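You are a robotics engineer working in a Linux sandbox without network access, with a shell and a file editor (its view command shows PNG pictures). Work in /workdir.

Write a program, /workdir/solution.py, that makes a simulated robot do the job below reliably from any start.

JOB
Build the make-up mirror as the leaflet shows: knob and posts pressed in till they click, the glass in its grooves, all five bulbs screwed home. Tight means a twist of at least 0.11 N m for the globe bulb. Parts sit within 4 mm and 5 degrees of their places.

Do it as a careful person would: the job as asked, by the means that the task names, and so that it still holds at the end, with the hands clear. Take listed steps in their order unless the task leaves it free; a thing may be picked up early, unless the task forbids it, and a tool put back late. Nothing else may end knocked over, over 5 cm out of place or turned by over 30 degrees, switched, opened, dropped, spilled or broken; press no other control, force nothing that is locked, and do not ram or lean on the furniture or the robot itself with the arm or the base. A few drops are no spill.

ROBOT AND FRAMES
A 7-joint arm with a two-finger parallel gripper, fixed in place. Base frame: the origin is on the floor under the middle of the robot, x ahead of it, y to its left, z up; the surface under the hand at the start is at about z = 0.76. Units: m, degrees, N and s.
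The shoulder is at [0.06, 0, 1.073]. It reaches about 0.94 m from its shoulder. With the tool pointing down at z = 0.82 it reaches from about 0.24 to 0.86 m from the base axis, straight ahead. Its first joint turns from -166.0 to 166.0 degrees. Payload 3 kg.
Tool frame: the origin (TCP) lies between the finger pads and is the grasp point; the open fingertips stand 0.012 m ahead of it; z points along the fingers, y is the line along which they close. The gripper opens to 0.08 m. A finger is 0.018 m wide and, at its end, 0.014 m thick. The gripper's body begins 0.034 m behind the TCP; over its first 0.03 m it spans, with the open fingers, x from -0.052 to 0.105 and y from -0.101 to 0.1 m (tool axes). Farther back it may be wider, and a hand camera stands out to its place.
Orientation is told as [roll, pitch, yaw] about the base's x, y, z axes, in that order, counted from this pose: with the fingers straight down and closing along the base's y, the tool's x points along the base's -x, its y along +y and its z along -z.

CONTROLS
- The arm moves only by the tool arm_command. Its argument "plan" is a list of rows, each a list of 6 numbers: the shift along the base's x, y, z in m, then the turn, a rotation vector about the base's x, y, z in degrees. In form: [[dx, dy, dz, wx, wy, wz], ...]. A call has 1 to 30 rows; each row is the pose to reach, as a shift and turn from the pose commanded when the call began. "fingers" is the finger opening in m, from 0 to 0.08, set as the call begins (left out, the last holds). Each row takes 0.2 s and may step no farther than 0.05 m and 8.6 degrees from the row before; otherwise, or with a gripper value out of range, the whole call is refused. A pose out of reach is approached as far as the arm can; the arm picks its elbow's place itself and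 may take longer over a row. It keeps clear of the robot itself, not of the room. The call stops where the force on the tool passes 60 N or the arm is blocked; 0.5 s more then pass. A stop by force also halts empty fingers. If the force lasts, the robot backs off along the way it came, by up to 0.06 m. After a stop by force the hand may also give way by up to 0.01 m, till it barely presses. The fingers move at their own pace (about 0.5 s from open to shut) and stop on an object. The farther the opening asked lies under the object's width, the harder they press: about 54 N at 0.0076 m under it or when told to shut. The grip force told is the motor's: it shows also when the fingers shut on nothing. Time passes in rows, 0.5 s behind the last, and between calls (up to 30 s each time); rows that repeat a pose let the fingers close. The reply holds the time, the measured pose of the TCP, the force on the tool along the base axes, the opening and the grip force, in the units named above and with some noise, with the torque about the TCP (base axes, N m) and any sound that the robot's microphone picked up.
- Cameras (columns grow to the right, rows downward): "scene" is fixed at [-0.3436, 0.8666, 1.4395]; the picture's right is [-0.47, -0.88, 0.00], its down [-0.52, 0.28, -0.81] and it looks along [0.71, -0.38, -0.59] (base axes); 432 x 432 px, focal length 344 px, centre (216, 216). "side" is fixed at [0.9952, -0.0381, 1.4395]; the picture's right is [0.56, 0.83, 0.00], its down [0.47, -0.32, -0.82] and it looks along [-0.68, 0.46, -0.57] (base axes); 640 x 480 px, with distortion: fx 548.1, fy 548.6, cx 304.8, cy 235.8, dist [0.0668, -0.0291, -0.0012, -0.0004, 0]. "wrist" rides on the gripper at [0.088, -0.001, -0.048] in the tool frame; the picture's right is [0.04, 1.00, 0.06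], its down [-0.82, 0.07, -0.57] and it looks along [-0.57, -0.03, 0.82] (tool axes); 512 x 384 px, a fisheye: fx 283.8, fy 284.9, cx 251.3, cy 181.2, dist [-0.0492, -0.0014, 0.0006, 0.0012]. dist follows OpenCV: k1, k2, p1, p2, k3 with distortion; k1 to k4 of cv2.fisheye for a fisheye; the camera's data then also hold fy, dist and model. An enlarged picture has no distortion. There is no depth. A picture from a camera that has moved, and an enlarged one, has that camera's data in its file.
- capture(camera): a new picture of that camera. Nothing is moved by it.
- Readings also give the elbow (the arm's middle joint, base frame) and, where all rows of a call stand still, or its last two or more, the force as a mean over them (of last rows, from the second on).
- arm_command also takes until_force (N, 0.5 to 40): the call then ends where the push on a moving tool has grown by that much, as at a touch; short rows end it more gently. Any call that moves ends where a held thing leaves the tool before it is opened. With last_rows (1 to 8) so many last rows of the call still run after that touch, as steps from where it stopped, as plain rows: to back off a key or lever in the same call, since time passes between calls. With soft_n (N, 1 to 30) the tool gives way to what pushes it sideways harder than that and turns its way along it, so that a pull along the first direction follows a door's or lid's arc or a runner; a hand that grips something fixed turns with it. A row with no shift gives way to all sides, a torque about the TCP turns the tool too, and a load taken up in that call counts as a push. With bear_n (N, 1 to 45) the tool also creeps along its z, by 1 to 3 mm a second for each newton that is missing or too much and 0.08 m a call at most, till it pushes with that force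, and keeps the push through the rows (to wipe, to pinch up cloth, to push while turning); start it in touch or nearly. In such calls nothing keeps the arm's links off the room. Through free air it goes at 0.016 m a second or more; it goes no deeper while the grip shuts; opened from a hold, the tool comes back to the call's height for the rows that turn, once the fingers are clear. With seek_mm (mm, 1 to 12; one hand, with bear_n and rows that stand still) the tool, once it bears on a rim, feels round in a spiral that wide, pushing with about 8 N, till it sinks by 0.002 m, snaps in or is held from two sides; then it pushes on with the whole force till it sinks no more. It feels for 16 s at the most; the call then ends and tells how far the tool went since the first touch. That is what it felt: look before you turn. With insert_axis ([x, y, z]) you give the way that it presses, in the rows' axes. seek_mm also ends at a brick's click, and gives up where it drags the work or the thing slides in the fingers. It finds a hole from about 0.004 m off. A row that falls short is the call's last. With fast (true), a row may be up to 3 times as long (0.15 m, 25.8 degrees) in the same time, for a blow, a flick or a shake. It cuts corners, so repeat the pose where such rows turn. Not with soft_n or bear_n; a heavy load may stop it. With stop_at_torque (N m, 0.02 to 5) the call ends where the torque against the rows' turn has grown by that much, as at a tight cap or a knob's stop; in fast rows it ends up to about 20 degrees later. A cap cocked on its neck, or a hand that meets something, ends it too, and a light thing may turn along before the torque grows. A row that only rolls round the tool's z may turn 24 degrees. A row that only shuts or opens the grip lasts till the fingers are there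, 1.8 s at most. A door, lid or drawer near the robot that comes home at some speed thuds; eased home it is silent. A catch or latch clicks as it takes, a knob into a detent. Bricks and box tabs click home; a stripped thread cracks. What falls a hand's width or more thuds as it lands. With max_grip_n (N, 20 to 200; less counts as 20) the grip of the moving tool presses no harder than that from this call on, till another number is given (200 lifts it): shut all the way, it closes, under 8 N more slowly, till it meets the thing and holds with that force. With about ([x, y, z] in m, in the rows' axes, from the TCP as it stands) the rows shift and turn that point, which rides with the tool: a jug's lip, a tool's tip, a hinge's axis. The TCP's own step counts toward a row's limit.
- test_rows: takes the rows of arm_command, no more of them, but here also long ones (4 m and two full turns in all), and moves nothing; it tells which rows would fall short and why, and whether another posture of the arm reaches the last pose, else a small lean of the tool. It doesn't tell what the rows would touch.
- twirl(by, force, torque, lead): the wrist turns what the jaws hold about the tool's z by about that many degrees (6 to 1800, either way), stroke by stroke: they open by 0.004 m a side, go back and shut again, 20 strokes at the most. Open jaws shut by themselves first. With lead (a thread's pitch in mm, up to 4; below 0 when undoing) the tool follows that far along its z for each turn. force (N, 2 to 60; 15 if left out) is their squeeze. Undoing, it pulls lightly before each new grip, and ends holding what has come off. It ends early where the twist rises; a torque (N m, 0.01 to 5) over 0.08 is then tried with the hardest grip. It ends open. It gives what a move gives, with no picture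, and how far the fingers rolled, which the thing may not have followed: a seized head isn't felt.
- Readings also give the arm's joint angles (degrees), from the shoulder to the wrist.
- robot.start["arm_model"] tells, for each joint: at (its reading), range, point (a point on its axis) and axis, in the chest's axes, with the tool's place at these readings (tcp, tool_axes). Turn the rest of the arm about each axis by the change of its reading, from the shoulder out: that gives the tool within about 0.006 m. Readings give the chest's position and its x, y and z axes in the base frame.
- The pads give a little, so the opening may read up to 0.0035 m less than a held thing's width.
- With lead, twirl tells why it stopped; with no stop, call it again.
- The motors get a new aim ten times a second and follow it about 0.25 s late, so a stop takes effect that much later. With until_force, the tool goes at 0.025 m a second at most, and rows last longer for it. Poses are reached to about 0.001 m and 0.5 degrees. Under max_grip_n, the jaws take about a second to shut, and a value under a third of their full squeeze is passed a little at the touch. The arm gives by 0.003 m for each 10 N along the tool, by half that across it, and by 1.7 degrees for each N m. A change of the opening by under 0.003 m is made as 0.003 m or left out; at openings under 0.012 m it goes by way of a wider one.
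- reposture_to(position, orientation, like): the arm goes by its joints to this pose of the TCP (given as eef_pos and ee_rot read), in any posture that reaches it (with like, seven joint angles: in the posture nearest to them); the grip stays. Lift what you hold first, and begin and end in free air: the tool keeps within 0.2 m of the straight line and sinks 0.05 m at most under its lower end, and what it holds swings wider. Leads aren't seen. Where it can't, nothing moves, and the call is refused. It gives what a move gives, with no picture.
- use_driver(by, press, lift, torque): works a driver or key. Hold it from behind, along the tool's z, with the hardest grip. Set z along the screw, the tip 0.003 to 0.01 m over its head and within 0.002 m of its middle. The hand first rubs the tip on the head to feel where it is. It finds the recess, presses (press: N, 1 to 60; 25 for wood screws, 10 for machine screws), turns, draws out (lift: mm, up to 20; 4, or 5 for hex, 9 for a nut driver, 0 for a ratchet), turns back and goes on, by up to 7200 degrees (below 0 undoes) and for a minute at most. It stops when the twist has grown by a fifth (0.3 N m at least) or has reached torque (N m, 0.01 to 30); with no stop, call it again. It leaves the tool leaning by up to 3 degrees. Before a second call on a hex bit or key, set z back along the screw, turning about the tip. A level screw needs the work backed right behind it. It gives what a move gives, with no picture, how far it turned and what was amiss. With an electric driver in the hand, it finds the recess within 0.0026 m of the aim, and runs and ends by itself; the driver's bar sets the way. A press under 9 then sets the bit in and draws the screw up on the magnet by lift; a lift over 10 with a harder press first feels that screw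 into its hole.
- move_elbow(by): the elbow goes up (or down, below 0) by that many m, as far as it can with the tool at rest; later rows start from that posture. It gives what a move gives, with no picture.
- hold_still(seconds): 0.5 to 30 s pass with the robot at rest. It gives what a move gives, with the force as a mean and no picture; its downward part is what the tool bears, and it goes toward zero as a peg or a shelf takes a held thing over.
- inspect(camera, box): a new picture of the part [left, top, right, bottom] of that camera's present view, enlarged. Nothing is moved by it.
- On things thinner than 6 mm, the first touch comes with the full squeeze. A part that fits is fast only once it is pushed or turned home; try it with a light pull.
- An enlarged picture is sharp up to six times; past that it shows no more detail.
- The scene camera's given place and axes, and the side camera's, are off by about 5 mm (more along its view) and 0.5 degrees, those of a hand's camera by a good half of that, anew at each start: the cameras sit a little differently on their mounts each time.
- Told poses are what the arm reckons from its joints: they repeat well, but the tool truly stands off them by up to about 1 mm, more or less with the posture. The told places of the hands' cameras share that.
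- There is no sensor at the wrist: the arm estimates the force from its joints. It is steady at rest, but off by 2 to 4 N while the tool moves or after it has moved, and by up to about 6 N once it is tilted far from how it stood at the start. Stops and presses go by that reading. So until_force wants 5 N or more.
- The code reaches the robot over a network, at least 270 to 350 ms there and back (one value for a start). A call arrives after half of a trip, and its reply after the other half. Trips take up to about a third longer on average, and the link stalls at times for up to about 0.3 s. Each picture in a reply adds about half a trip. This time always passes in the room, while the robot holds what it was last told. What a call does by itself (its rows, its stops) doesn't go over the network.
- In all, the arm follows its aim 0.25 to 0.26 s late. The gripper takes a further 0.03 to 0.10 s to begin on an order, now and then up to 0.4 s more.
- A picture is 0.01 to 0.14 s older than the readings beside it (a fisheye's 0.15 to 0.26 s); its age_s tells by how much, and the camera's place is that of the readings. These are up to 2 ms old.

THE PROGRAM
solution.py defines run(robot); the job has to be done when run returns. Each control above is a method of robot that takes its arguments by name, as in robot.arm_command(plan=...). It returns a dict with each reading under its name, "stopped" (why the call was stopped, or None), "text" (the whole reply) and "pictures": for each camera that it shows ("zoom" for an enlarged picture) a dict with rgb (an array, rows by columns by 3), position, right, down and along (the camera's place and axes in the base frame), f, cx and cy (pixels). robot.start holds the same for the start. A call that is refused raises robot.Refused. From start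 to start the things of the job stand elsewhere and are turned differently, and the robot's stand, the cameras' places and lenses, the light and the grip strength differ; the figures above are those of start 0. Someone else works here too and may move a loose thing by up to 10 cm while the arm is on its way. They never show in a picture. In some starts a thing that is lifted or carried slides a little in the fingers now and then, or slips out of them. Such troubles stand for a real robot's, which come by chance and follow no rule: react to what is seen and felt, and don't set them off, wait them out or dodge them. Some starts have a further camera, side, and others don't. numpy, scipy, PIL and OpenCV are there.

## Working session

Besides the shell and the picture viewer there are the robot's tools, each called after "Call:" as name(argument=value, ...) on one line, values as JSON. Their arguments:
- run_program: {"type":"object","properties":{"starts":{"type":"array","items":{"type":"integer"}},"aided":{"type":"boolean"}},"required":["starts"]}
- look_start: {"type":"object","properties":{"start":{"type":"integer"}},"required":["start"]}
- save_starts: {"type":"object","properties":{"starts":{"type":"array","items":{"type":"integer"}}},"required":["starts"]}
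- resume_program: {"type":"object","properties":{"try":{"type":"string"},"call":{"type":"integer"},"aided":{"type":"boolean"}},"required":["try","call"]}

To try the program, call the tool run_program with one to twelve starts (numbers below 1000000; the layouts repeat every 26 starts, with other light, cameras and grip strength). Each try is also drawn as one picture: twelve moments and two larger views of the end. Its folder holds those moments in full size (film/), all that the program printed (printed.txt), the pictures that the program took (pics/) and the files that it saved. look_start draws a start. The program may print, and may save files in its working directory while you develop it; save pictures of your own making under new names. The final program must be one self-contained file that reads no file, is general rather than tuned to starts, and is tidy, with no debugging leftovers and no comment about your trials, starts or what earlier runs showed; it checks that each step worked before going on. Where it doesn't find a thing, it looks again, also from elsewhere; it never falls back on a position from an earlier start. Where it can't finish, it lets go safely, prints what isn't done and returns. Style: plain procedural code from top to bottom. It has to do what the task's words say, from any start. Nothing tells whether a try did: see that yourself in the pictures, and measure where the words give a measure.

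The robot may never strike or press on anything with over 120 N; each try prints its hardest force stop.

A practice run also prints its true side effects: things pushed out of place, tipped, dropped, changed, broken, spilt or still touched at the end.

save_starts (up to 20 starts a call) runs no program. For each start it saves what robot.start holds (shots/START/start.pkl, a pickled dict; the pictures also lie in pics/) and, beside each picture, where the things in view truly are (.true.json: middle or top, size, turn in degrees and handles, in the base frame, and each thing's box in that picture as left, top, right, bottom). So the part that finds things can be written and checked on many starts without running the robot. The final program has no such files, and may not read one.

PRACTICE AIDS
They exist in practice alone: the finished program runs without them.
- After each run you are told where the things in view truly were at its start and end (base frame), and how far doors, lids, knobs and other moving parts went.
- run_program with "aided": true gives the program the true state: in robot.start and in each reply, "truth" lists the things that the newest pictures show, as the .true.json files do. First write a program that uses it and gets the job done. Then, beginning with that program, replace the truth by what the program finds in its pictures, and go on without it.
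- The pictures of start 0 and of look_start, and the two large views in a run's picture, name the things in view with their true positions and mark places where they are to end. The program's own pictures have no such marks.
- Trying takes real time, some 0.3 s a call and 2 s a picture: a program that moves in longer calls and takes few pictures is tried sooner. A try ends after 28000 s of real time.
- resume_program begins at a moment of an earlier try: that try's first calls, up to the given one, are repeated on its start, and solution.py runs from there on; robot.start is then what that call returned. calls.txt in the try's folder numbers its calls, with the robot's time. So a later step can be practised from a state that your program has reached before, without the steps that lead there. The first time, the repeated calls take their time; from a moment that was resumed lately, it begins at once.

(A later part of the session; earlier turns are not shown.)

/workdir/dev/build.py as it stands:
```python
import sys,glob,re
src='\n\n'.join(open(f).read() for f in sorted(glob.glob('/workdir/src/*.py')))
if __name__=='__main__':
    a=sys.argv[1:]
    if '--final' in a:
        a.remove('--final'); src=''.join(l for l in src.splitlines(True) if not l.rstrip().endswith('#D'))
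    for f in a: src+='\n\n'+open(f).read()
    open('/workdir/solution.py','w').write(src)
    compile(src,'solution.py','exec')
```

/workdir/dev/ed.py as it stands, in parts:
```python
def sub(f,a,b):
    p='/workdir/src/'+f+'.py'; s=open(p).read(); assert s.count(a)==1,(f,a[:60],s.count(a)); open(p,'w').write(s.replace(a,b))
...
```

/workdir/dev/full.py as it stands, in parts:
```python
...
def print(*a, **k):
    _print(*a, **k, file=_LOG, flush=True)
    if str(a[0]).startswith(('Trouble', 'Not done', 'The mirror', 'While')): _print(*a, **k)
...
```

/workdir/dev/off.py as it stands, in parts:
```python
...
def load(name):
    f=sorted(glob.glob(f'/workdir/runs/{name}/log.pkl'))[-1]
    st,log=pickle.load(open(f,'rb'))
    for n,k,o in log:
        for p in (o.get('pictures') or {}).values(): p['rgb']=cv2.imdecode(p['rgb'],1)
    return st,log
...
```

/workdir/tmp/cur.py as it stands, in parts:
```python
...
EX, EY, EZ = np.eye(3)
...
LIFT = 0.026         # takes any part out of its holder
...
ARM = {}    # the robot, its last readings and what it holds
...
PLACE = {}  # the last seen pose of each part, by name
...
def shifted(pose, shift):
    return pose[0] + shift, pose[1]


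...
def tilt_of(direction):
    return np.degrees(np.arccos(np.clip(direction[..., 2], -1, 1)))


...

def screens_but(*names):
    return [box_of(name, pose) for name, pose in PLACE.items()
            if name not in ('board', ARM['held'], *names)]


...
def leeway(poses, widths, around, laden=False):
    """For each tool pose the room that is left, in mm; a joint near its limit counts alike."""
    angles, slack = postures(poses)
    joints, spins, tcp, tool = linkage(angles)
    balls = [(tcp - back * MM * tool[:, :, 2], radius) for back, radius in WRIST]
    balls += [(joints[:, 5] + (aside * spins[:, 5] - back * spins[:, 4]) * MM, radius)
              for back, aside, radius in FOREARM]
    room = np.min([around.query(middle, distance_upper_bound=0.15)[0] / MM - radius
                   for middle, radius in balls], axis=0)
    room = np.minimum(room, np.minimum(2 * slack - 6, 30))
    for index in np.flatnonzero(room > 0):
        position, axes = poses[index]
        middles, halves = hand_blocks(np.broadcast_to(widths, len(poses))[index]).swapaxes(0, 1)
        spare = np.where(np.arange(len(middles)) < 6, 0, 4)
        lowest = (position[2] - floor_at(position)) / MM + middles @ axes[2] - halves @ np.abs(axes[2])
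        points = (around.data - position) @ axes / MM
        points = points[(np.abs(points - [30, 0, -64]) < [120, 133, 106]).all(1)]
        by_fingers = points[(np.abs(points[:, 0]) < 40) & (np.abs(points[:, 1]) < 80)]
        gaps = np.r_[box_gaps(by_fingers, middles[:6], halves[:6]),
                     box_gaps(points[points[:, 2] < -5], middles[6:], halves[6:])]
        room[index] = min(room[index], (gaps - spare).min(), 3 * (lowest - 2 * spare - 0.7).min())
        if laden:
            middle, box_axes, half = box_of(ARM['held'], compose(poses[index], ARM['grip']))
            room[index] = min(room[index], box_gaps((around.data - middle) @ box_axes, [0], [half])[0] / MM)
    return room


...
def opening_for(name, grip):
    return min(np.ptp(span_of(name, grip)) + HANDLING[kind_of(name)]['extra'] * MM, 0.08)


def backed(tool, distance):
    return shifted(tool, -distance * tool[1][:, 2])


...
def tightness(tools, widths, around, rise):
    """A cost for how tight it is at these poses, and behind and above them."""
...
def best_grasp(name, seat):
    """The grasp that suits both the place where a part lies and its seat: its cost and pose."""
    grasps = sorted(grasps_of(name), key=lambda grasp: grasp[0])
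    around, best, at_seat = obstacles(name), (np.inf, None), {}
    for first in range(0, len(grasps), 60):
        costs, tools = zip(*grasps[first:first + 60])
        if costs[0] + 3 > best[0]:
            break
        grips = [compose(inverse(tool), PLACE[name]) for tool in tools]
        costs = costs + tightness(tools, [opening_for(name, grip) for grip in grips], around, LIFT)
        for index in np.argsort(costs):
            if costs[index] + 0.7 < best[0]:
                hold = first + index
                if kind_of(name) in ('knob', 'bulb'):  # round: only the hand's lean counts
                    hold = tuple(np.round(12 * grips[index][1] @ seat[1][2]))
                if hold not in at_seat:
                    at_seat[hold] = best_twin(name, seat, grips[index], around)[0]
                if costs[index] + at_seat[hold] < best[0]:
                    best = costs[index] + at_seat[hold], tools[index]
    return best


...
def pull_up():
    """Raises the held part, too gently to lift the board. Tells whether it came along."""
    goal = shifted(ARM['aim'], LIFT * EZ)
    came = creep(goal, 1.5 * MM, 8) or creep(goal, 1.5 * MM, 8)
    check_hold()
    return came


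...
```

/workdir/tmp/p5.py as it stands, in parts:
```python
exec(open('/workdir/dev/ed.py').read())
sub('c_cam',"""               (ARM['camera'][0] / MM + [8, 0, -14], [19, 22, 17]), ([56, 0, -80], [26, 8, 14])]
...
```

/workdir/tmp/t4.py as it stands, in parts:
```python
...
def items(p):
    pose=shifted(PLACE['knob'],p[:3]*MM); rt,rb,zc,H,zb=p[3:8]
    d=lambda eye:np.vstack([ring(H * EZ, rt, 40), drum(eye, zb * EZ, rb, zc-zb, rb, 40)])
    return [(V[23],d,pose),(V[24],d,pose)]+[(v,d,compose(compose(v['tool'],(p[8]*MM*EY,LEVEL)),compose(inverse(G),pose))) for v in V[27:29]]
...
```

```bash
cd /workdir && cat tmp/t29.py; echo ------; cat tmp/t27.py; echo ------; cat dev/off.py; echo -----; cat dev/ed.py; echo ----; cat dev/full.py; echo; cat dev/rec.py
```

```text
exec(open('/workdir/dev/off.py').read())
ck('027_start11',64); name='bulb 5'
G=[g for g in grasps_of(name) if (-PLACE[name][1][:,2]@g[1][1])[1]<-.85]; tools=[g[1] for g in G]; grips=[compose(inverse(t),PLACE[name]) for t in tools]; W=[opening_for(name,g) for g in grips]
around=obstacles(name)
R=np.array([leeway(ts,W,around) for ts in (tools,[backed(t,.02) for t in tools],[backed(t,.04) for t in tools],[shifted(t,LIFT*EZ) for t in tools])])
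b=PLACE.pop(name)
for k in np.argsort(-R[:3].min(0))[:8]:
    ARM['width']=W[k]; t=tools[k]; u=shifted(t,LIFT*EZ); P=(KIT['room']-u[0])@u[1]*1000
    m,h=hand_blocks(W[k]).swapaxes(0,1)
    print('%.1f'%G[k][0],tl(t),R[:,k],why(t),box_gaps(P,m,h)[6:],[ round(np.linalg.norm(P+z*EZ,axis=1).min()-r,1) for z,r in WRIST])
------
exec(open('/workdir/dev/off.py').read())
ck('027_start11',64)
for name in ('bulb 5','bulb 4'):
    t=time.time(); c,g=best_grasp(name,free_spot(name)); print(c,tl(g),time.time()-t)
------
# offline helpers: exec this
import sys,pickle,glob,time,types
sys.path.insert(0,'/workdir/dev')
import build
open('/workdir/tmp/cur.py','w').write(build.src)
exec(compile(build.src,'/workdir/tmp/cur.py','exec'))
from mont import mont
from lst import things
np.set_printoptions(precision=2,suppress=True,linewidth=200)
def fake(start): wake(types.SimpleNamespace(start=start))
def shot(s):
    st=pickle.load(open(f'/workdir/shots/{s}/start.pkl','rb')); fake(st); return st
def load(name):
    f=sorted(glob.glob(f'/workdir/runs/{name}/log.pkl'))[-1]
    st,log=pickle.load(open(f,'rb'))
    for n,k,o in log:
        for p in (o.get('pictures') or {}).values(): p['rgb']=cv2.imdecode(p['rgb'],1)
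    return st,log
def views_of(name):
    """all views of a run, and the union of truths (first seen)"""
    st,log=load(name); fake(st); V=[]; T=list(st.get('truth',[]))
    for i,(n,k,o) in enumerate(log):
        if 'eef_pos' in o: note(o)
        for c,p in (o.get('pictures') or {}).items():
            v=make_view(p,k.get('camera')=='wrist'); v.update(call=i+1,tool=ARM['pose'],width=ARM['width'],truth=o.get('truth')); V.append(v)
        for t in o.get('truth') or []:
            if not any(t['name']==u['name'] and length(np.subtract(t.get('centre',0),u.get('centre',0)))<0.01 for u in T): T.append(t)
    return V,T
bgr=lambda v:np.ascontiguousarray(v['rgb'][...,::-1])
def draw(v,items,scale=1,im=None,screens=()):
    if im is None: im=cv2.resize(bgr(v),None,fx=scale,fy=scale,interpolation=cv2.INTER_CUBIC)
    for d,pose in items:
        P,_=edges_in(v,d,pose,screens)
        for u in project(v,P): cv2.circle(im,tuple(int(x) for x in ((u+.5)*scale-.5)*16),10,(0,255,0),-1,cv2.LINE_AA,4)
    return im
def crop(v,items,point,r,size=256,gamma=1):
    u=project(v,point); h=v['focal'][0]*r/length(point-eye_of(v)[0]); k=size/2/h
    im=cv2.warpAffine(bgr(v),np.array([[k,0,size/2-k*u[0]],[0,k,size/2-k*u[1]]]),(size,size),flags=cv2.INTER_CUBIC)
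    if gamma!=1: im=(255*(im/255.)**gamma).astype(np.uint8)
    for d,pose in items:
        P,_=edges_in(v,d,pose,())
        for q in (project(v,P)-u)*k+size/2: cv2.circle(im,tuple(int(x) for x in q*16),10,(0,255,0),-1,cv2.LINE_AA,4)
    return np.ascontiguousarray(im[::-1,::-1])
def tr(T,n): return [t for t in T if t['name'].endswith(n)]
def tpose(t): return np.array([*t['centre'][:2],t['foot_top_z'][0]]),turn(t['yaw']*EZ)
SETS=['011_start%d'%s for s in (0,1,2,3,4)]+['010_start5']+['011_start%d'%s for s in (7,10,11,13,17,18)]
def setup(n):
    V,T=views_of(n)
    KIT['scale'],ARM['mount'],B=pickle.load(open('/workdir/tmp/cal.pkl','rb'))[n]
    B=(B[0],turn(heading(B[1][:,0])*EZ))
    return V,T,B,V[0:12:3]+V[12:17]
exec(open('/workdir/dev/rec.py').read())
def state(run,n):
    st=pickle.load(open(f'/workdir/runs/{run}/ck_{n}.pkl','rb')); ARM['mount']=st['ARM']['mount']; KIT.update(st['KIT']); PLACE.update(st['PLACE'])
def dimfit(items,p,sig,reaches=(1,.7,.5,.4,.3,.3)):
    """items(p) -> list of (view, drawing, pose); drawings must keep their point count for small changes"""
    p=np.array(p,float); p0=p.copy(); sig=np.array(sig,float)
    def pts(p,eyes=None):
        o=[];E=[]
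        for k,(v,d,pose) in enumerate(items(p)):
            eye=eyes[k] if eyes else (eye_of(v)[0]-pose[0])@pose[1]/(KIT['scale']*MM); e=d(eye); E.append(eye)
            o.append((v,on_part(pose,e[:,:3]),e[:,3:]@pose[1].T))
        return o,E
    for r in reaches:
        A,E=pts(p); D=[pts(p+np.eye(len(p))[i]*sig[i]*1e-5,E)[0] for i in range(len(p))]; R=[]
        for k,(v,P,Wy) in enumerate(A):
            s=in_sight(v,P); sd,off,gr,cl=search_edges(v,P[s],Wy[s],r)
            R.append(np.c_[np.array([((d[k][1]-P)[s]*sd).sum(1)*1e8 for d in D]).T,off,cl/(.1+gr**2)])
        R=np.vstack(R); J,off,cl=R[:,:-2],R[:,-2],R[:,-1]; d=np.zeros(len(p))
        for _ in range(6):
            e=J@d-off; w=cl/(1+(e/(.3*r))**2); d=np.linalg.solve(J.T*w@J+np.eye(len(p)),J.T*w@off-(p-p0)/sig)
        p=p+d*sig
    return p,np.sqrt((w*e*e).sum()/w.sum())
def views2(name,start=None):
    st,log=load(name); fake(st if 'arm_model' in st and 'wrist' in st.get('pictures',{}) else pickle.load(open('/workdir/shots/%d/start.pkl'%(int(name.split('start')[1])%26),'rb'))); V=[]
    for i,(n,k,o) in enumerate(log):
        if 'eef_pos' in o: note(o)
        for c,p in (o.get('pictures') or {}).items():
            v=make_view(p,k.get('camera')=='wrist'); v.update(call=i+1,tool=ARM['pose'],width=ARM['width'],truth=o.get('truth')); V.append(v)
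    return V
def st(n):
    a,k,p=pickle.load(open('/workdir/tmp/st_%s.pkl'%n,'rb'))
    for t,u in ((ARM,a),(KIT,k),(PLACE,p)): t.clear(); t.update(u)
    ARM['robot']=None
STS=(0,1,2,3,4,5,7,10,11,13,17,18)
tl=lambda g: 'none' if g is None else loc((g[0],g[1]@TOOL_DOWN)).split('|')[1]
import re
def held_views(run,kind):
    """(name, checkpoint state, in-hand views, pose by the pick's grip) for each pick of a kind in a run"""
    V=views2(run)
    for name,ck in re.findall(r'== (%s[ \d]*) held: call (\d+)'%kind,open(f'/workdir/runs/{run}/printed.txt').read()):
        S=pickle.load(open(f'/workdir/runs/{run}/ck_{ck}.pkl','rb')); state(run,ck); grip=S['ARM']['grip']
        skip={'glass':4,'rail':4,'bulb':3}.get(kind,2)
        vs=[v for v in V if v['call']>int(ck)][skip:skip+len(SPOTS[kind])]
        if vs and not vs[0]['model']: yield name,S,vs,compose(vs[0]['tool'],grip)
def hand_views(run,kind):
    """in-hand picture sets of a run: (name, views, true pose-ish dict); found as runs of len(SPOTS) zooms while a thing of the kind is gripped"""
    st,log=load(run); V={v['call']:v for v in views2(run)}; cks=sorted(int(f.split('_')[-1][:-4]) for f in glob.glob(f'/workdir/runs/{run}/ck_*.pkl')); state(run,cks[0]); n=len(SPOTS[kind])
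    for c in V:
        if all(c+j in V for j in range(n)) and c-1 not in V and V[c]['width']<.006 and c+n not in V: yield [V[c+j] for j in range(n)]
def ck(run,n):
    S=pickle.load(open(f'/workdir/runs/{run}/ck_{n}.pkl','rb'))
    for t,u in ((ARM,'ARM'),(KIT,'KIT'),(PLACE,'PLACE')): t.clear(); t.update(S[u])
    ARM['robot']=None
def why(pose,laden=None):
    """which obstacle limits a pose"""
    laden=bool(ARM['held']) if laden is None else laden
    out={}
    for name,pts in [('room',KIT['room'])]+[(n,on_part(p,skin_of(kind_of(n)))) for n,p in PLACE.items() if n!=ARM['held']]:
        out[name]=round(float(leeway([pose],ARM['width'],cKDTree(pts),laden)[0]),1)
    k=min(out,key=out.get)
    return k,out[k],'slack %.0f'%postures([pose])[1][0]
-----
def sub(f,a,b):
    p='/workdir/src/'+f+'.py'; s=open(p).read(); assert s.count(a)==1,(f,a[:60],s.count(a)); open(p,'w').write(s.replace(a,b))
def func(f,name,new):
    """replaces a top-level function"""
    import re
    p='/workdir/src/'+f+'.py'; s=open(p).read(); a=s.index('def %s('%name); m=re.search(r'\n\n\n',s[a:]); b=a+m.start()+1 if m else len(s)
    open(p,'w').write(s[:a]+new.strip('\n')+'\n'+s[b:] if new else s[:a]+s[b+2:])
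----
_run = run
_print = print
_LOG = open('dev.txt', 'w')
def print(*a, **k):
    _print(*a, **k, file=_LOG, flush=True)
    if str(a[0]).startswith(('Trouble', 'Not done', 'The mirror', 'While')): _print(*a, **k)
def run(robot):
    robot = Rec(robot)
    try: _run(robot)
    finally:
        robot.save(); checkpoint('end')

# ---- dev recorder
import pickle as _pk, time as _time
class Rec:
    def __init__(s, robot):
        s.r = robot; s.start = robot.start; s.Refused = robot.Refused; s.log = []; s.t0=_time.time()
    def __getattr__(s, name):
        def call(**kw):
            try: out = getattr(s.r, name)(**kw)
            except s.Refused as e:
                s.log.append((name, kw, {'refused': str(e)})); raise
            o = dict(out)
            if o.get('pictures'):
                o['pictures'] = {k: dict(p, rgb=cv2.imencode('.png', p['rgb'])[1]) for k, p in o['pictures'].items()}
            s.log.append((name, kw, o))
            return out
        return call
    def save(s):
        _pk.dump((s.start, s.log), open('log.pkl', 'wb'))
np.set_printoptions(precision=2, suppress=True, linewidth=200)
def loc(pose, ref=None):
    l = compose(inverse(ref or PLACE['base']), pose)
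    return '(%.1f %.1f %.1f | %.1f %.1f %.1f)' % (*(l[0] * 1000 / KIT['scale']), *swing(EZ, l[1][:, 2])[:2], heading(levelled(l)[1][:, 0]))
def checkpoint(tag):
    r = ARM['robot']
    if r is None: return
    st = dict(ARM={k: v for k, v in ARM.items() if k != 'robot'}, KIT=dict(KIT), PLACE=dict(PLACE))
    st['ARM']['lens'] = dict(ARM['lens'], rgb=np.zeros((384, 512, 0), np.uint8), tone=None)
    n = sum('refused' not in o for _, _, o in r.log) + globals().get('CALL0', 0)
    _pk.dump(st, open('ck_%d.pkl' % n, 'wb'))
    t = [o['time_s'] for _, _, o in r.log if 'time_s' in o]
    print('== %s: call %d, t %.0f, real %.0f' % (tag, n, t[-1] if t else 0, _time.time() - r.t0))
SHOWN = [0]
def show(name, views, found, drawing):
    if not isinstance(ARM['robot'], Rec): return
    ims = []
    for v in views[-3:]:
        im = np.ascontiguousarray(v['rgb'][..., ::-1])
        P, _ = edges_in(v, drawing, found[0], screens_but(name))
        for u in project(v, P): cv2.circle(im, tuple(int(x) for x in u * 16), 14, (0, 255, 0), -1, cv2.LINE_AA, 4)
        ims.append(cv2.resize(im, (512, 512))[::-1, ::-1])
    SHOWN[0] += 1
    cv2.imwrite('f%03d_%s_%02d.jpg' % (SHOWN[0], name.replace(' ', ''), found[1] * 100), np.hstack(ims))
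def snap_shot(tag):
    if not globals().get('SNAP'): return
    p = compose(ARM['pose'], ARM['grip'])
    v = close_view(p[0], 0.05)
    SHOWN[0] += 1
    cv2.imwrite('f%03d_%s.jpg' % (SHOWN[0], tag), v['rgb'][::-1, ::-1, ::-1])
def resume(robot, blob):
    import base64, zlib
    st = _pk.loads(zlib.decompress(base64.b64decode(blob)))
    ARM.update(st['ARM'], robot=robot); KIT.update(st['KIT']); PLACE.update(st['PLACE'])
    if 'eef_pos' in robot.start: print('resumed; pose off', (np.array(robot.start['eef_pos']) - ARM['pose'][0]) * 1000)

def vs_truth(name, pose):
    r = ARM['robot']
    T = [t for _, _, o in getattr(r, 'log', [])[-3:] for t in (o.get('truth') or []) if t['name'].endswith(kind_of(name)) and 'centre' in t]
    if not T: return ''
    c = on_part(pose, {'base': 20.1, 'knob': 9.2, 'post': 77.5, 'glass': 60, 'rail': 18.1, 'bulb': -10.5}[kind_of(name)] * EZ)
    t = min(T[::-1], key=lambda t: length(t['centre'] - c))
    return 'truth-est %s tilt %d/%.0f' % (np.round((t['centre'] - c) * 1000, 1), t['tilt'], tilt_of(pose[1][:, 2]))
def truth_now(*names, cam='scene'):
    T = ARM['robot'].capture(camera=cam).get('truth') or []
    return ' '.join('%s%s y%d t%d' % (t['name'].split()[-1], (np.array(t['centre']) * 1000).astype(int), t['yaw'], t['tilt']) for t in T if t['name'].split()[-1] in names)
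def spin_truth():
    T=ARM['robot'].log[-1][2].get('truth') or []
    r=[t for t in T if t['name'].endswith('rail')]; b=[t for t in T if t['name'].endswith('bulb')]
    if not (r and b): return ''
    b=min(b,key=lambda t:length(t['centre']-ARM['pose'][0]))
    return 'rail %d rel %d off %s'%(r[0]['yaw'],wrapped(b['yaw']-r[0]['yaw']),np.round((b['centre']-ARM['pose'][0])*1000))
```

```bash
cd /workdir && cat > tmp/e.py <<'EOF'
exec(open('/workdir/dev/ed.py').read())
sub('d_parts','''def screens_but(''','''def is_lying(name):
    return tilt_of(PLACE[name][1][:, 2]) > 30


def screens_but(''')
sub('h_hand',"costs = costs + tightness(tools, [opening_for(name, grip) for grip in grips], around, LIFT)",
 "widths = [opening_for(name, grip) for grip in grips]\n        costs = costs + tightness(tools, widths, around, 0 if is_lying(name) else LIFT)")
sub('h_hand','''    goal = shifted(ARM['aim'], LIFT * EZ)
''','''    goal = backed(ARM['aim'], LIFT) if is_lying(ARM['held']) else shifted(ARM['aim'], LIFT * EZ)
''')
sub('f_move','''        room[index] = min(room[index], (gaps - spare).min(), 3 * (lowest - 2 * spare - 0.7).min())''',
'''        gaps -= np.clip(gaps / 2, 0, spare)
        room[index] = min(room[index], gaps.min(), 3 * (lowest - 2 * spare - 0.7).min())''')
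EOF
python tmp/e.py && python tmp/t27.py; sed -n 1,60p tmp/t7.py; cat tmp/t26.py
```

```text
17.96196374375171  9.8 -2.1 77.7) 4.04188346862793
9.224057779717642  -8.7 11.1 -97.5) 1.450474500656128
exec(open('/workdir/dev/off.py').read())
def set_aside(name):
    clipping = name == 'glass' and not between_clips() and (ARM['held'] or not KIT['clipped'])
    f=clips_pose() if clipping else free_spot(name); print('[%s %s %.0f]'%('clip' if clipping else 'aside',name,best_grasp(name,f)[0]),end=' '); PLACE[name]=f
    if name=='glass': KIT['clipped']=clipping
def put_in(name,point):
    print('%s %.0f;'%(name,best_grasp(name,seat_at(point))[0]),end=' '); PLACE[name],KIT['fitted'][name]=seat_at(point),point
def make_fast(name): KIT['fast'].add(name)
for n in map(int,sys.argv[1:]):
    st(n); KIT.update(fitted={'base':np.zeros(3)},fast={'base'},surveyed=True,clipped=False); t=time.time(); print(n,loc(PLACE['knob'],clips_pose()),end=': ')
    try: build()
    except RuntimeError as e: print(e)
    print('%.0fs'%(time.time()-t),flush=True)
exec(open('/workdir/dev/off.py').read())
def g(p,step=0): print('     ->',loc((p[0],p[1]@TOOL_DOWN))); return True
glide=g; raise_elbow=lambda:None; t0=travel
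def travel(goal): t=time.time(); t0(goal); print('%.1f s'%(time.time()-t)); raise StopIteration
for run,n,f in (('027_start1',185,lambda:set_aside('bulb 5')),('027_start8',399,lambda:put_in('bulb 4',vacant('bulb')[0])),('027_start12',78,lambda:set_aside('bulb 4'))):
    ck(run,n); print(run)
    try: f()
    except (StopIteration,RuntimeError) as e: print(e)
```

```bash
cd /workdir
python dev/build.py dev/rec.py dev/full.py && python -c "import ast;ast.parse(open('solution.py').read())" && wc solution.py
```

```text
 1875 11070 87274 solution.py
```

Call:
run_program(starts=[1,8,9,10,11,14,15,16,17,13], aided=true)

```text
start 1: the program ran to its end; ended at 2086 s after 633 calls; force stops 0; side effects: none; picture: runs/030_start1/film.png
truly, at the start (base frame, m): mirror base middle [0.474, 0.57, 0.787], turned -51.0 degrees; mirror glass middle [0.223, 0.718, 0.827], turned 94.0 degrees; bulb rail middle [0.524, 0.28, 0.785], turned -51.0 degrees; dimmer knob middle [0.364, 0.403, 0.776], turned 134.0 degrees; grooved post middle [0.389, 0.727, 0.845], turned 129.0 degrees; grooved post middle [0.609, 0.453, 0.845], turned 129.0 degrees; globe bulb middle [0.682, 0.201, 0.775], turned 44.0 degrees; globe bulb middle [0.508, 0.196, 0.777], turned -41.0 degrees; globe bulb middle [0.549, 0.399, 0.797], turned -51.0 degrees; globe bulb middle [0.79, 0.46, 0.775], turned -155.0 degrees; globe bulb middle [0.683, 0.428, 0.781], turned 114.0 degrees
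truly, at the end (base frame, m): mirror base middle [0.475, 0.571, 0.787], turned -52.0 degrees; mirror glass middle [0.492, 0.584, 0.856], turned 128.0 degrees; bulb rail middle [0.492, 0.583, 0.937], turned -52.0 degrees; dimmer knob middle [0.451, 0.552, 0.804], turned -108.0 degrees; grooved post middle [0.437, 0.655, 0.852], turned 128.0 degrees; grooved post middle [0.547, 0.512, 0.852], turned 128.0 degrees; globe bulb middle [0.492, 0.583, 0.969], turned -55.0 degrees; globe bulb middle [0.457, 0.628, 0.969], turned -65.0 degrees; globe bulb middle [0.422, 0.673, 0.969], turned -75.0 degrees; globe bulb middle [0.562, 0.493, 0.969], turned -124.0 degrees; globe bulb middle [0.527, 0.538, 0.969], turned -37.0 degrees
truly, parts that move: upper vanity chest drawer slides from 0 (shut) to 150 (open) mm: 0 at the start, 0 to 0 on the way, 0 at the end; lower vanity chest drawer slides from 0 (shut) to 150 (open) mm: 0 at the start, 0 to 0 on the way, 0 at the end; swing mirror turns from -15 (shut) to 18 (open) degrees: 0 at the start, 0 to 0 on the way, 0 at the end
The mirror is built.

start 8: the program ran to its end; ended at 1696 s after 621 calls; force stops 0; side effects: none; picture: runs/030_start8/film.png
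truly, at the start (base frame, m): mirror base middle [0.401, 0.487, 0.782], turned -56.0 degrees; mirror glass middle [0.204, 0.645, 0.821], turned 19.0 degrees; bulb rail middle [0.427, 0.201, 0.78], turned -56.0 degrees; dimmer knob middle [0.101, 0.669, 0.771], turned 110.0 degrees; grooved post middle [0.33, 0.646, 0.838], turned 127.0 degrees; grooved post middle [0.524, 0.363, 0.838], turned -56.0 degrees; globe bulb middle [0.556, 0.232, 0.776], turned 42.0 degrees; globe bulb middle [0.503, 0.254, 0.792], turned -56.0 degrees; globe bulb middle [0.578, 0.095, 0.77], turned -69.0 degrees; globe bulb middle [0.659, 0.216, 0.776], turned -56.0 degrees; globe bulb middle [0.575, 0.519, 0.77], turned 102.0 degrees; teal work board middle [0.362, 0.46, 0.77], turned -56.0 degrees
truly, at the end (base frame, m): mirror base middle [0.404, 0.487, 0.782], turned -56.0 degrees; mirror glass middle [0.42, 0.499, 0.849], turned -56.0 degrees; bulb rail middle [0.42, 0.499, 0.928], turned -57.0 degrees; dimmer knob middle [0.379, 0.471, 0.799], turned -165.0 degrees; grooved post middle [0.372, 0.572, 0.846], turned 124.0 degrees; grooved post middle [0.469, 0.426, 0.846], turned -56.0 degrees; globe bulb middle [0.451, 0.453, 0.959], turned -19.0 degrees; globe bulb middle [0.359, 0.592, 0.959], turned 7.0 degrees; globe bulb middle [0.39, 0.546, 0.959], turned -84.0 degrees; globe bulb middle [0.42, 0.499, 0.959], turned -45.0 degrees; globe bulb middle [0.481, 0.406, 0.959], turned -118.0 degrees; teal work board middle [0.362, 0.46, 0.77], turned -56.0 degrees
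truly, parts that move: upper vanity chest drawer slides from 0 (shut) to 150 (open) mm: 0 at the start, 0 to 0 on the way, 0 at the end; lower vanity chest drawer slides from 0 (shut) to 150 (open) mm: 0 at the start, 0 to 0 on the way, 0 at the end; swing mirror turns from -15 (shut) to 18 (open) degrees: 0 at the start, 0 to 0 on the way, 0 at the end
The mirror is built.

start 9: the program ran to its end; ended at 1794 s after 609 calls; force stops 0; side effects: none; picture: runs/030_start9/film.png
truly, at the start (base frame, m): mirror base middle [0.403, 0.605, 0.788], turned -44.0 degrees; mirror glass middle [0.151, 0.712, 0.827], turned 175.0 degrees; bulb rail middle [0.489, 0.329, 0.786], turned -44.0 degrees; dimmer knob middle [0.149, 0.627, 0.777], turned 81.0 degrees; grooved post middle [0.301, 0.747, 0.844], turned 136.0 degrees; grooved post middle [0.55, 0.509, 0.844], turned 136.0 degrees; globe bulb middle [0.68, 0.315, 0.776], turned 49.0 degrees; globe bulb middle [0.58, 0.375, 0.782], turned 171.0 degrees; globe bulb middle [0.225, 0.569, 0.782], turned 100.0 degrees; globe bulb middle [0.728, 0.412, 0.781], turned -45.0 degrees; globe bulb middle [0.635, 0.507, 0.781], turned 60.0 degrees; face wash tube cap middle [0.748, 0.309, 0.796], turned 134.0 degrees
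truly, at the end (base frame, m): mirror base middle [0.402, 0.612, 0.788], turned -70.0 degrees; mirror glass middle [0.422, 0.62, 0.855], turned 110.0 degrees; bulb rail middle [0.421, 0.619, 0.935], turned 110.0 degrees; dimmer knob middle [0.375, 0.602, 0.805], turned 53.0 degrees; grooved post middle [0.392, 0.703, 0.852], turned 110.0 degrees; grooved post middle [0.452, 0.536, 0.852], turned 110.0 degrees; globe bulb middle [0.441, 0.566, 0.966], turned 115.0 degrees; globe bulb middle [0.46, 0.514, 0.966], turned 98.0 degrees; globe bulb middle [0.383, 0.724, 0.966], turned 107.0 degrees; globe bulb middle [0.402, 0.671, 0.966], turned 172.0 degrees; globe bulb middle [0.421, 0.619, 0.966], turned 110.0 degrees
truly, parts that move: upper vanity chest drawer slides from 0 (shut) to 150 (open) mm: 0 at the start, 0 to 0 on the way, 0 at the end; lower vanity chest drawer slides from 0 (shut) to 150 (open) mm: 0 at the start, 0 to 0 on the way, 0 at the end; swing mirror turns from -15 (shut) to 18 (open) degrees: 0 at the start, 0 to 0 on the way, 0 at the end
The mirror is built.

start 10: the program ran to its end; ended at 1854 s after 660 calls; force stops 0; side effects: none; picture: runs/030_start10/film.png
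truly, at the start (base frame, m): mirror base middle [0.362, 0.486, 0.776], turned -45.0 degrees; mirror glass middle [0.107, 0.607, 0.815], turned -119.0 degrees; bulb rail middle [0.439, 0.209, 0.774], turned -45.0 degrees; dimmer knob middle [0.054, 0.577, 0.765], turned 60.0 degrees; grooved post middle [0.264, 0.63, 0.832], turned 135.0 degrees; grooved post middle [0.505, 0.387, 0.832], turned 135.0 degrees; globe bulb middle [0.452, 0.108, 0.766], turned 6.0 degrees; globe bulb middle [0.504, 0.275, 0.786], turned -45.0 degrees; globe bulb middle [0.185, 0.405, 0.77], turned 137.0 degrees; globe bulb middle [0.675, 0.275, 0.77], turned 23.0 degrees; globe bulb middle [0.597, 0.368, 0.77], turned -174.0 degrees; teal work board middle [0.328, 0.453, 0.765], turned -45.0 degrees; face wash tube cap middle [0.696, 0.195, 0.783], turned 133.0 degrees; face wash tube middle [0.756, 0.251, 0.767], turned 133.0 degrees
truly, at the end (base frame, m): mirror base middle [0.363, 0.494, 0.776], turned -70.0 degrees; mirror glass middle [0.383, 0.503, 0.843], turned -70.0 degrees; bulb rail middle [0.382, 0.501, 0.922], turned 110.0 degrees; dimmer knob middle [0.335, 0.484, 0.793], turned 64.0 degrees; grooved post middle [0.352, 0.584, 0.84], turned 110.0 degrees; grooved post middle [0.413, 0.419, 0.84], turned 110.0 degrees; globe bulb middle [0.42, 0.397, 0.954], turned 74.0 degrees; globe bulb middle [0.344, 0.606, 0.954], turned 32.0 degrees; globe bulb middle [0.363, 0.553, 0.954], turned 11.0 degrees; globe bulb middle [0.401, 0.449, 0.954], turned 71.0 degrees; globe bulb middle [0.382, 0.501, 0.954], turned 3.0 degrees; teal work board middle [0.329, 0.453, 0.765], turned -45.0 degrees; face wash tube cap middle [0.696, 0.195, 0.783], turned 133.0 degrees
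truly, parts that move: upper vanity chest drawer slides from 0 (shut) to 150 (open) mm: 0 at the start, 0 to 0 on the way, 0 at the end; lower vanity chest drawer slides from 0 (shut) to 150 (open) mm: 0 at the start, 0 to 0 on the way, 0 at the end; swing mirror turns from -15 (shut) to 18 (open) degrees: 0 at the start, 0 to 0 on the way, 0 at the end
The mirror is built.

start 11: the program ran to its end; ended at 2025 s after 695 calls; force stops 0; side effects: none; picture: runs/030_start11/film.png
truly, at the start (base frame, m): mirror base middle [0.318, 0.537, 0.778], turned -43.0 degrees; mirror glass middle [0.04, 0.656, 0.819], turned 26.0 degrees; bulb rail middle [0.41, 0.251, 0.776], turned -43.0 degrees; dimmer knob middle [0.079, 0.707, 0.767], turned 65.0 degrees; grooved post middle [0.209, 0.683, 0.837], turned 137.0 degrees; grooved post middle [0.471, 0.439, 0.837], turned 137.0 degrees; globe bulb middle [0.464, 0.096, 0.766], turned -103.0 degrees; globe bulb middle [0.475, 0.323, 0.789], turned -43.0 degrees; globe bulb middle [0.216, 0.431, 0.772], turned -131.0 degrees; globe bulb middle [0.538, 0.344, 0.772], turned 128.0 degrees; globe bulb middle [0.361, 0.674, 0.766], turned 165.0 degrees; teal work board middle [0.284, 0.501, 0.766], turned -43.0 degrees; face wash tube cap middle [0.669, 0.248, 0.783], turned 135.0 degrees; face wash tube middle [0.726, 0.304, 0.768], turned 135.0 degrees
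truly, at the end (base frame, m): mirror base middle [0.318, 0.537, 0.778], turned -43.0 degrees; mirror glass middle [0.332, 0.552, 0.848], turned 137.0 degrees; bulb rail middle [0.333, 0.552, 0.931], turned 137.0 degrees; dimmer knob middle [0.297, 0.514, 0.796], turned 65.0 degrees; grooved post middle [0.266, 0.615, 0.845], turned -43.0 degrees; grooved post middle [0.4, 0.49, 0.845], turned 137.0 degrees; globe bulb middle [0.418, 0.473, 0.964], turned 175.0 degrees; globe bulb middle [0.248, 0.631, 0.964], turned -135.0 degrees; globe bulb middle [0.29, 0.591, 0.964], turned -8.0 degrees; globe bulb middle [0.375, 0.512, 0.964], turned 62.0 degrees; globe bulb middle [0.333, 0.552, 0.964], turned -164.0 degrees; teal work board middle [0.284, 0.501, 0.766], turned -43.0 degrees; face wash tube cap middle [0.669, 0.248, 0.783], turned 135.0 degrees
truly, parts that move: upper vanity chest drawer slides from 0 (shut) to 150 (open) mm: 0 at the start, 0 to 0 on the way, 0 at the end; swing mirror turns from -15 (shut) to 18 (open) degrees: 0 at the start, 0 to 0 on the way, 0 at the end; lower vanity chest drawer slides from 0 (shut) to 150 (open) mm: 0 at the start, 0 to 0 on the way, 0 at the end
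The mirror is built.

start 14: the program ran to its end; ended at 1757 s after 614 calls; force stops 0; side effects: none; picture: runs/030_start14/film.png
truly, at the start (base frame, m): mirror base middle [0.285, 0.642, 0.781], turned -38.0 degrees; mirror glass middle [0.027, 0.735, 0.821], turned -69.0 degrees; bulb rail middle [0.399, 0.369, 0.779], turned -38.0 degrees; dimmer knob middle [-0.075, 0.7, 0.77], turned 107.0 degrees; grooved post middle [0.166, 0.777, 0.839], turned -42.0 degrees; grooved post middle [0.444, 0.559, 0.839], turned 140.0 degrees; globe bulb middle [0.62, 0.317, 0.769], turned 128.0 degrees; globe bulb middle [0.192, 0.53, 0.774], turned -127.0 degrees; globe bulb middle [0.163, 0.474, 0.773], turned -140.0 degrees; globe bulb middle [0.601, 0.438, 0.774], turned 38.0 degrees; globe bulb middle [0.456, 0.676, 0.769], turned 131.0 degrees; teal work board middle [0.255, 0.604, 0.769], turned -38.0 degrees
truly, at the end (base frame, m): mirror base middle [0.286, 0.644, 0.781], turned -38.0 degrees; mirror glass middle [0.3, 0.661, 0.85], turned -38.0 degrees; bulb rail middle [0.299, 0.66, 0.932], turned 142.0 degrees; dimmer knob middle [0.267, 0.62, 0.798], turned 138.0 degrees; grooved post middle [0.228, 0.717, 0.847], turned -38.0 degrees; grooved post middle [0.37, 0.605, 0.847], turned 141.0 degrees; globe bulb middle [0.344, 0.625, 0.964], turned -80.0 degrees; globe bulb middle [0.209, 0.731, 0.964], turned -5.0 degrees; globe bulb middle [0.299, 0.66, 0.964], turned 21.0 degrees; globe bulb middle [0.389, 0.589, 0.964], turned 57.0 degrees; globe bulb middle [0.254, 0.695, 0.964], turned -33.0 degrees
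truly, parts that move: upper vanity chest drawer slides from 0 (shut) to 150 (open) mm: 0 at the start, 0 to 0 on the way, 0 at the end; lower vanity chest drawer slides from 0 (shut) to 150 (open) mm: 0 at the start, 0 to 0 on the way, 0 at the end; swing mirror turns from -15 (shut) to 18 (open) degrees: 0 at the start, 0 to 0 on the way, 0 at the end
The mirror is built.

start 15: the program ran to its end; ended at 1615 s after 614 calls; force stops 1, the hardest at 94 N; side effects: none; picture: runs/030_start15/film.png
truly, at the start (base frame, m): mirror base middle [0.257, 0.508, 0.794], turned -40.0 degrees; mirror glass middle [0.001, 0.598, 0.834], turned -149.0 degrees; bulb rail middle [0.359, 0.239, 0.793], turned -40.0 degrees; dimmer knob middle [0.087, 0.44, 0.784], turned -150.0 degrees; grooved post middle [0.146, 0.642, 0.851], turned 140.0 degrees; grooved post middle [0.408, 0.422, 0.851], turned 142.0 degrees; globe bulb middle [0.55, 0.209, 0.783], turned -171.0 degrees; globe bulb middle [0.47, 0.206, 0.789], turned -126.0 degrees; globe bulb middle [0.218, 0.404, 0.789], turned -33.0 degrees; globe bulb middle [0.567, 0.335, 0.789], turned 96.0 degrees; globe bulb middle [0.526, 0.417, 0.785], turned -46.0 degrees; face wash tube cap middle [0.633, 0.239, 0.801], turned 138.0 degrees; face wash tube middle [0.688, 0.299, 0.786], turned 138.0 degrees
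truly, at the end (base frame, m): mirror base middle [0.257, 0.508, 0.794], turned -40.0 degrees; mirror glass middle [0.271, 0.523, 0.862], turned 140.0 degrees; bulb rail middle [0.27, 0.523, 0.941], turned 140.0 degrees; dimmer knob middle [0.238, 0.486, 0.812], turned -135.0 degrees; grooved post middle [0.203, 0.58, 0.858], turned 140.0 degrees; grooved post middle [0.338, 0.468, 0.858], turned 140.0 degrees; globe bulb middle [0.228, 0.559, 0.972], turned -138.0 degrees; globe bulb middle [0.27, 0.523, 0.972], turned 147.0 degrees; globe bulb middle [0.185, 0.594, 0.972], turned -126.0 degrees; globe bulb middle [0.356, 0.452, 0.972], turned -161.0 degrees; globe bulb middle [0.313, 0.488, 0.972], turned -96.0 degrees
truly, parts that move: upper vanity chest drawer slides from 0 (shut) to 150 (open) mm: 0 at the start, 0 to 0 on the way, 0 at the end; lower vanity chest drawer slides from 0 (shut) to 150 (open) mm: 0 at the start, 0 to 0 on the way, 0 at the end; swing mirror turns from -15 (shut) to 18 (open) degrees: 0 at the start, 0 to 0 on the way, 0 at the end
The mirror is built.

start 16: the program ran to its end; ended at 2219 s after 807 calls; force stops 0; side effects: none; picture: runs/030_start16/film.png
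truly, at the start (base frame, m): mirror base middle [0.237, 0.574, 0.778], turned -49.0 degrees; mirror glass middle [-0.013, 0.729, 0.819], turned -49.0 degrees; bulb rail middle [0.298, 0.28, 0.776], turned -49.0 degrees; dimmer knob middle [-0.004, 0.591, 0.766], turned -31.0 degrees; grooved post middle [0.145, 0.732, 0.837], turned 131.0 degrees; grooved post middle [0.379, 0.46, 0.837], turned 131.0 degrees; globe bulb middle [0.425, 0.237, 0.776], turned -96.0 degrees; globe bulb middle [0.14, 0.481, 0.771], turned -98.0 degrees; globe bulb middle [0.32, 0.403, 0.788], turned -49.0 degrees; globe bulb middle [0.622, 0.368, 0.766], turned -172.0 degrees; globe bulb middle [0.409, 0.562, 0.766], turned -174.0 degrees; teal work board middle [0.2, 0.542, 0.766], turned -49.0 degrees
truly, at the end (base frame, m): mirror base middle [0.237, 0.575, 0.778], turned -49.0 degrees; mirror glass middle [0.253, 0.59, 0.848], turned -49.0 degrees; bulb rail middle [0.253, 0.589, 0.931], turned -49.0 degrees; dimmer knob middle [0.214, 0.555, 0.796], turned 5.0 degrees; grooved post middle [0.193, 0.659, 0.845], turned 131.0 degrees; grooved post middle [0.313, 0.519, 0.845], turned 131.0 degrees; globe bulb middle [0.291, 0.545, 0.964], turned 154.0 degrees; globe bulb middle [0.215, 0.633, 0.964], turned 164.0 degrees; globe bulb middle [0.178, 0.677, 0.964], turned 90.0 degrees; globe bulb middle [0.253, 0.589, 0.964], turned 163.0 degrees; globe bulb middle [0.409, 0.562, 0.766], turned -174.0 degrees
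truly, parts that move: upper vanity chest drawer slides from 0 (shut) to 150 (open) mm: 0 at the start, 0 to 0 on the way, 0 at the end; swing mirror turns from -15 (shut) to 18 (open) degrees: 0 at the start, 0 to 0 on the way, 0 at the end; lower vanity chest drawer slides from 0 (shut) to 150 (open) mm: 0 at the start, 0 to 0 on the way, 0 at the end
Trouble: the arm was stopped on its way
Trouble: the arm was stopped on its way
Trouble: the fingers met something beside the bulb
Trouble: the fingers met something beside the bulb
Trouble: the fingers met something beside the bulb
Trouble: there is no room to grip the bulb
Trouble: there is no room to grip the bulb
Trouble: there is no room to grip the bulb
Trouble: there is no room to grip the bulb
Trouble: there is no room to grip the bulb
Trouble: there is no room to grip the bulb
Not done: bulb 5

start 17: the program ran to its end; ended at 1700 s after 609 calls; force stops 0; side effects: none; picture: runs/030_start17/film.png
truly, at the start (base frame, m): mirror base middle [0.309, 0.643, 0.791], turned -43.0 degrees; mirror glass middle [0.038, 0.774, 0.832], turned -76.0 degrees; bulb rail middle [0.399, 0.36, 0.789], turned -43.0 degrees; dimmer knob middle [0.08, 0.592, 0.78], turned 121.0 degrees; grooved post middle [0.202, 0.788, 0.85], turned 139.0 degrees; grooved post middle [0.461, 0.546, 0.85], turned 137.0 degrees; globe bulb middle [0.496, 0.365, 0.799], turned -45.0 degrees; globe bulb middle [0.464, 0.431, 0.802], turned -43.0 degrees; globe bulb middle [0.586, 0.325, 0.779], turned -44.0 degrees; globe bulb middle [0.657, 0.504, 0.779], turned -15.0 degrees; globe bulb middle [0.509, 0.618, 0.781], turned 156.0 degrees; face wash tube cap middle [0.663, 0.357, 0.795], turned 135.0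 degrees
truly, at the end (base frame, m): mirror base middle [0.31, 0.645, 0.791], turned -43.0 degrees; mirror glass middle [0.323, 0.661, 0.861], turned -43.0 degrees; bulb rail middle [0.324, 0.66, 0.943], turned 137.0 degrees; dimmer knob middle [0.289, 0.623, 0.809], turned 43.0 degrees; grooved post middle [0.258, 0.723, 0.857], turned 137.0 degrees; grooved post middle [0.39, 0.598, 0.857], turned 136.0 degrees; globe bulb middle [0.282, 0.7, 0.975], turned -2.0 degrees; globe bulb middle [0.24, 0.739, 0.975], turned 41.0 degrees; globe bulb middle [0.365, 0.621, 0.975], turned -62.0 degrees; globe bulb middle [0.407, 0.582, 0.975], turned -123.0 degrees; globe bulb middle [0.324, 0.66, 0.975], turned -148.0 degrees
truly, parts that move: upper vanity chest drawer slides from 0 (shut) to 150 (open) mm: 0 at the start, 0 to 0 on the way, 0 at the end; lower vanity chest drawer slides from 0 (shut) to 150 (open) mm: 0 at the start, 0 to 0 on the way, 0 at the end; swing mirror turns from -15 (shut) to 18 (open) degrees: 0 at the start, 0 to 0 on the way, 0 at the end
The mirror is built.

start 13: the program ran to its end; ended at 1129 s after 489 calls; force stops 0; side effects: none; picture: runs/030_start13/film.png
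truly, at the start (base frame, m): mirror base middle [0.22, 0.635, 0.79], turned -44.0 degrees; mirror glass middle [-0.028, 0.752, 0.83], turned 48.0 degrees; bulb rail middle [0.303, 0.357, 0.788], turned -44.0 degrees; dimmer knob middle [-0.003, 0.65, 0.78], turned 128.0 degrees; grooved post middle [0.119, 0.779, 0.847], turned 136.0 degrees; grooved post middle [0.366, 0.537, 0.847], turned -134.0 degrees; globe bulb middle [0.385, 0.334, 0.784], turned -159.0 degrees; globe bulb middle [0.367, 0.424, 0.801], turned -44.0 degrees; globe bulb middle [0.16, 0.529, 0.784], turned -7.0 degrees; globe bulb middle [0.501, 0.381, 0.784], turned 39.0 degrees; globe bulb middle [0.477, 0.547, 0.78], turned 129.0 degrees; teal work board middle [0.187, 0.601, 0.779], turned -44.0 degrees; remover pad middle [0.24, 0.697, 0.771], its own corners [[0.253, 0.72, 0.771], [0.218, 0.71, 0.771], [0.227, 0.675, 0.771], [0.263, 0.684, 0.771]], 100% lying open
truly, at the end (base frame, m): mirror base middle [0.198, 0.613, 0.79], turned -49.0 degrees; mirror glass middle [-0.039, 0.764, 0.83], turned -49.0 degrees; bulb rail middle [0.255, 0.326, 0.788], turned -49.0 degrees; dimmer knob middle [0.175, 0.594, 0.808], turned 63.0 degrees; grooved post middle [0.155, 0.694, 0.855], turned 131.0 degrees; grooved post middle [0.349, 0.511, 0.855], turned -139.0 degrees; globe bulb middle [0.333, 0.301, 0.784], turned -155.0 degrees; globe bulb middle [0.328, 0.389, 0.801], turned -50.0 degrees; globe bulb middle [0.201, 0.48, 0.784], turned 35.0 degrees; globe bulb middle [0.531, 0.333, 0.779], turned 70.0 degrees; globe bulb middle [0.492, 0.57, 0.779], turned 130.0 degrees
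truly, parts that move: upper vanity chest drawer slides from 0 (shut) to 150 (open) mm: 0 at the start, 0 to 0 on the way, 0 at the end; lower vanity chest drawer slides from 0 (shut) to 150 (open) mm: 0 at the start, 0 to 0 on the way, 0 at the end
Trouble: the arm was stopped on its way
Trouble: not to be seen: post 1
Trouble: no post is to be seen
Trouble: no post is to be seen
Trouble: no post is to be seen
Trouble: no post is to be seen
Not done: post 1, glass, rail, bulb 1, bulb 2, bulb 3, bulb 4, bulb 5
```

```bash
cd /workdir
grep -n "force\|stop" runs/030_start15/calls.txt | grep -v until_force | head; head -c 1500 runs/030_start15/calls.txt; python - <<'EOF'
import pickle
st,log=pickle.load(open('/workdir/runs/030_start15/log.pkl','rb'))
for i,(n,k,o) in enumerate(log):
    s=str(o.get('stopped'))
    if s!='None' and 'twist' not in s and 'grown' not in s and 'grew' not in s: print(i+1,n,{a:b for a,b in k.items() if a!='plan'},s,o.get('ft_force'))
EOF
```

```text
1 0.2 s capture
2 0.7 s capture
3 1.1 s capture
4 4.6 s arm_command
5 6.2 s reposture_to
6 6.5 s capture
7 7.9 s arm_command
8 8.2 s capture
9 9.9 s arm_command
10 10.3 s capture
11 12.1 s arm_command
12 14.3 s arm_command
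13 15.7 s reposture_to
14 17.1 s reposture_to
15 18.5 s arm_command
16 18.9 s capture
17 20.2 s arm_command
18 20.6 s capture
19 22.2 s arm_command
20 22.5 s capture
21 24.9 s arm_command
22 26.2 s reposture_to
23 27.6 s reposture_to
24 27.9 s capture
25 29.4 s arm_command
26 29.7 s capture
27 31.3 s arm_command
28 31.6 s capture
29 34.1 s arm_command
30 35.4 s reposture_to
31 36.6 s reposture_to
32 36.9 s capture
33 38.3 s arm_command
34 38.6 s capture
35 40.2 s arm_command
36 40.5 s capture
37 48.2 s arm_command
38 51.9 s arm_command
39 53.1 s reposture_to
40 53.4 s capture
41 55.9 s arm_command
42 56.3 s capture
43 58.8 s arm_command
44 60.2 s reposture_to
45 60.5 s capture
46 63.0 s arm_command
47 64.4 s reposture_to
48 64.7 s capture
49 67.3 s arm_command
50 68.6 s reposture_to
51 68.9 s capture
52 103.1 s arm_command
53 104.5 s reposture_to
54 105.9 s reposture_to
55 106.3 s inspect
56 111.0 s arm_command
57 112.1 s reposture_to
58 112.5 s inspect
59 117.3 s arm_command
60 117.7 s inspect
61 120.7 s arm_command
62 121.0 s inspect
63 124.0 s arm_command
64 125.7 s reposture_to
65 127.4 s reposture_to
66 127.7 s inspect
67 131.9 s arm_command
68 132.2 s inspect
69 163.4 s arm_command
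70 168.8 s arm_command
71 170.5 s arm_command
72 172.2 s arm_command
791 arm_command {'until_force': 6} stopped in row 5: the force on the tool changed by as much as was asked; the commanded pose now lies on the row's line, as far along as the tool got [0.2, -1.2, 1.7]
98 arm_command {} stopped in row 2: the force on the tool passed its limit at 94 N (the readings are from after the stop); the commanded pose is now the measured one [-0.8, -1.7, 7.2]
108 arm_command {'until_force': 6} stopped in row 11: the force on the tool changed by as much as was asked; the commanded pose now lies on the row's line, as far along as the tool got [2.4, -1.1, 1.4]
144 arm_command {'until_force': 6} stopped in row 6: the force on the tool changed by as much as was asked; the commanded pose now lies on the row's line, as far along as the tool got [0.1, 0.3, 1.1]
179 arm_command {'until_force': 6} stopped in row 6: the force on the tool changed by as much as was asked; the commanded pose now lies on the row's line, as far along as the tool got [2.9, 0.1, 0.3]
226 arm_command {'until_force': 6} stopped in row 10: the force on the tool changed by as much as was asked; the commanded pose now lies on the row's line, as far along as the tool got [1.1, 0.4, 1.7]
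228 arm_command {'until_force': 6} stopped in row 3: the force on the tool changed by as much as was asked; the commanded pose now lies on the row's line, as far along as the tool got [1.8, 2.4, 0.6]
272 arm_command {'until_force': 6} stopped in row 6: the force on the tool changed by as much as was asked; the commanded pose now lies on the row's line, as far along as the tool got [0.5, -0.3, 1.2]
```

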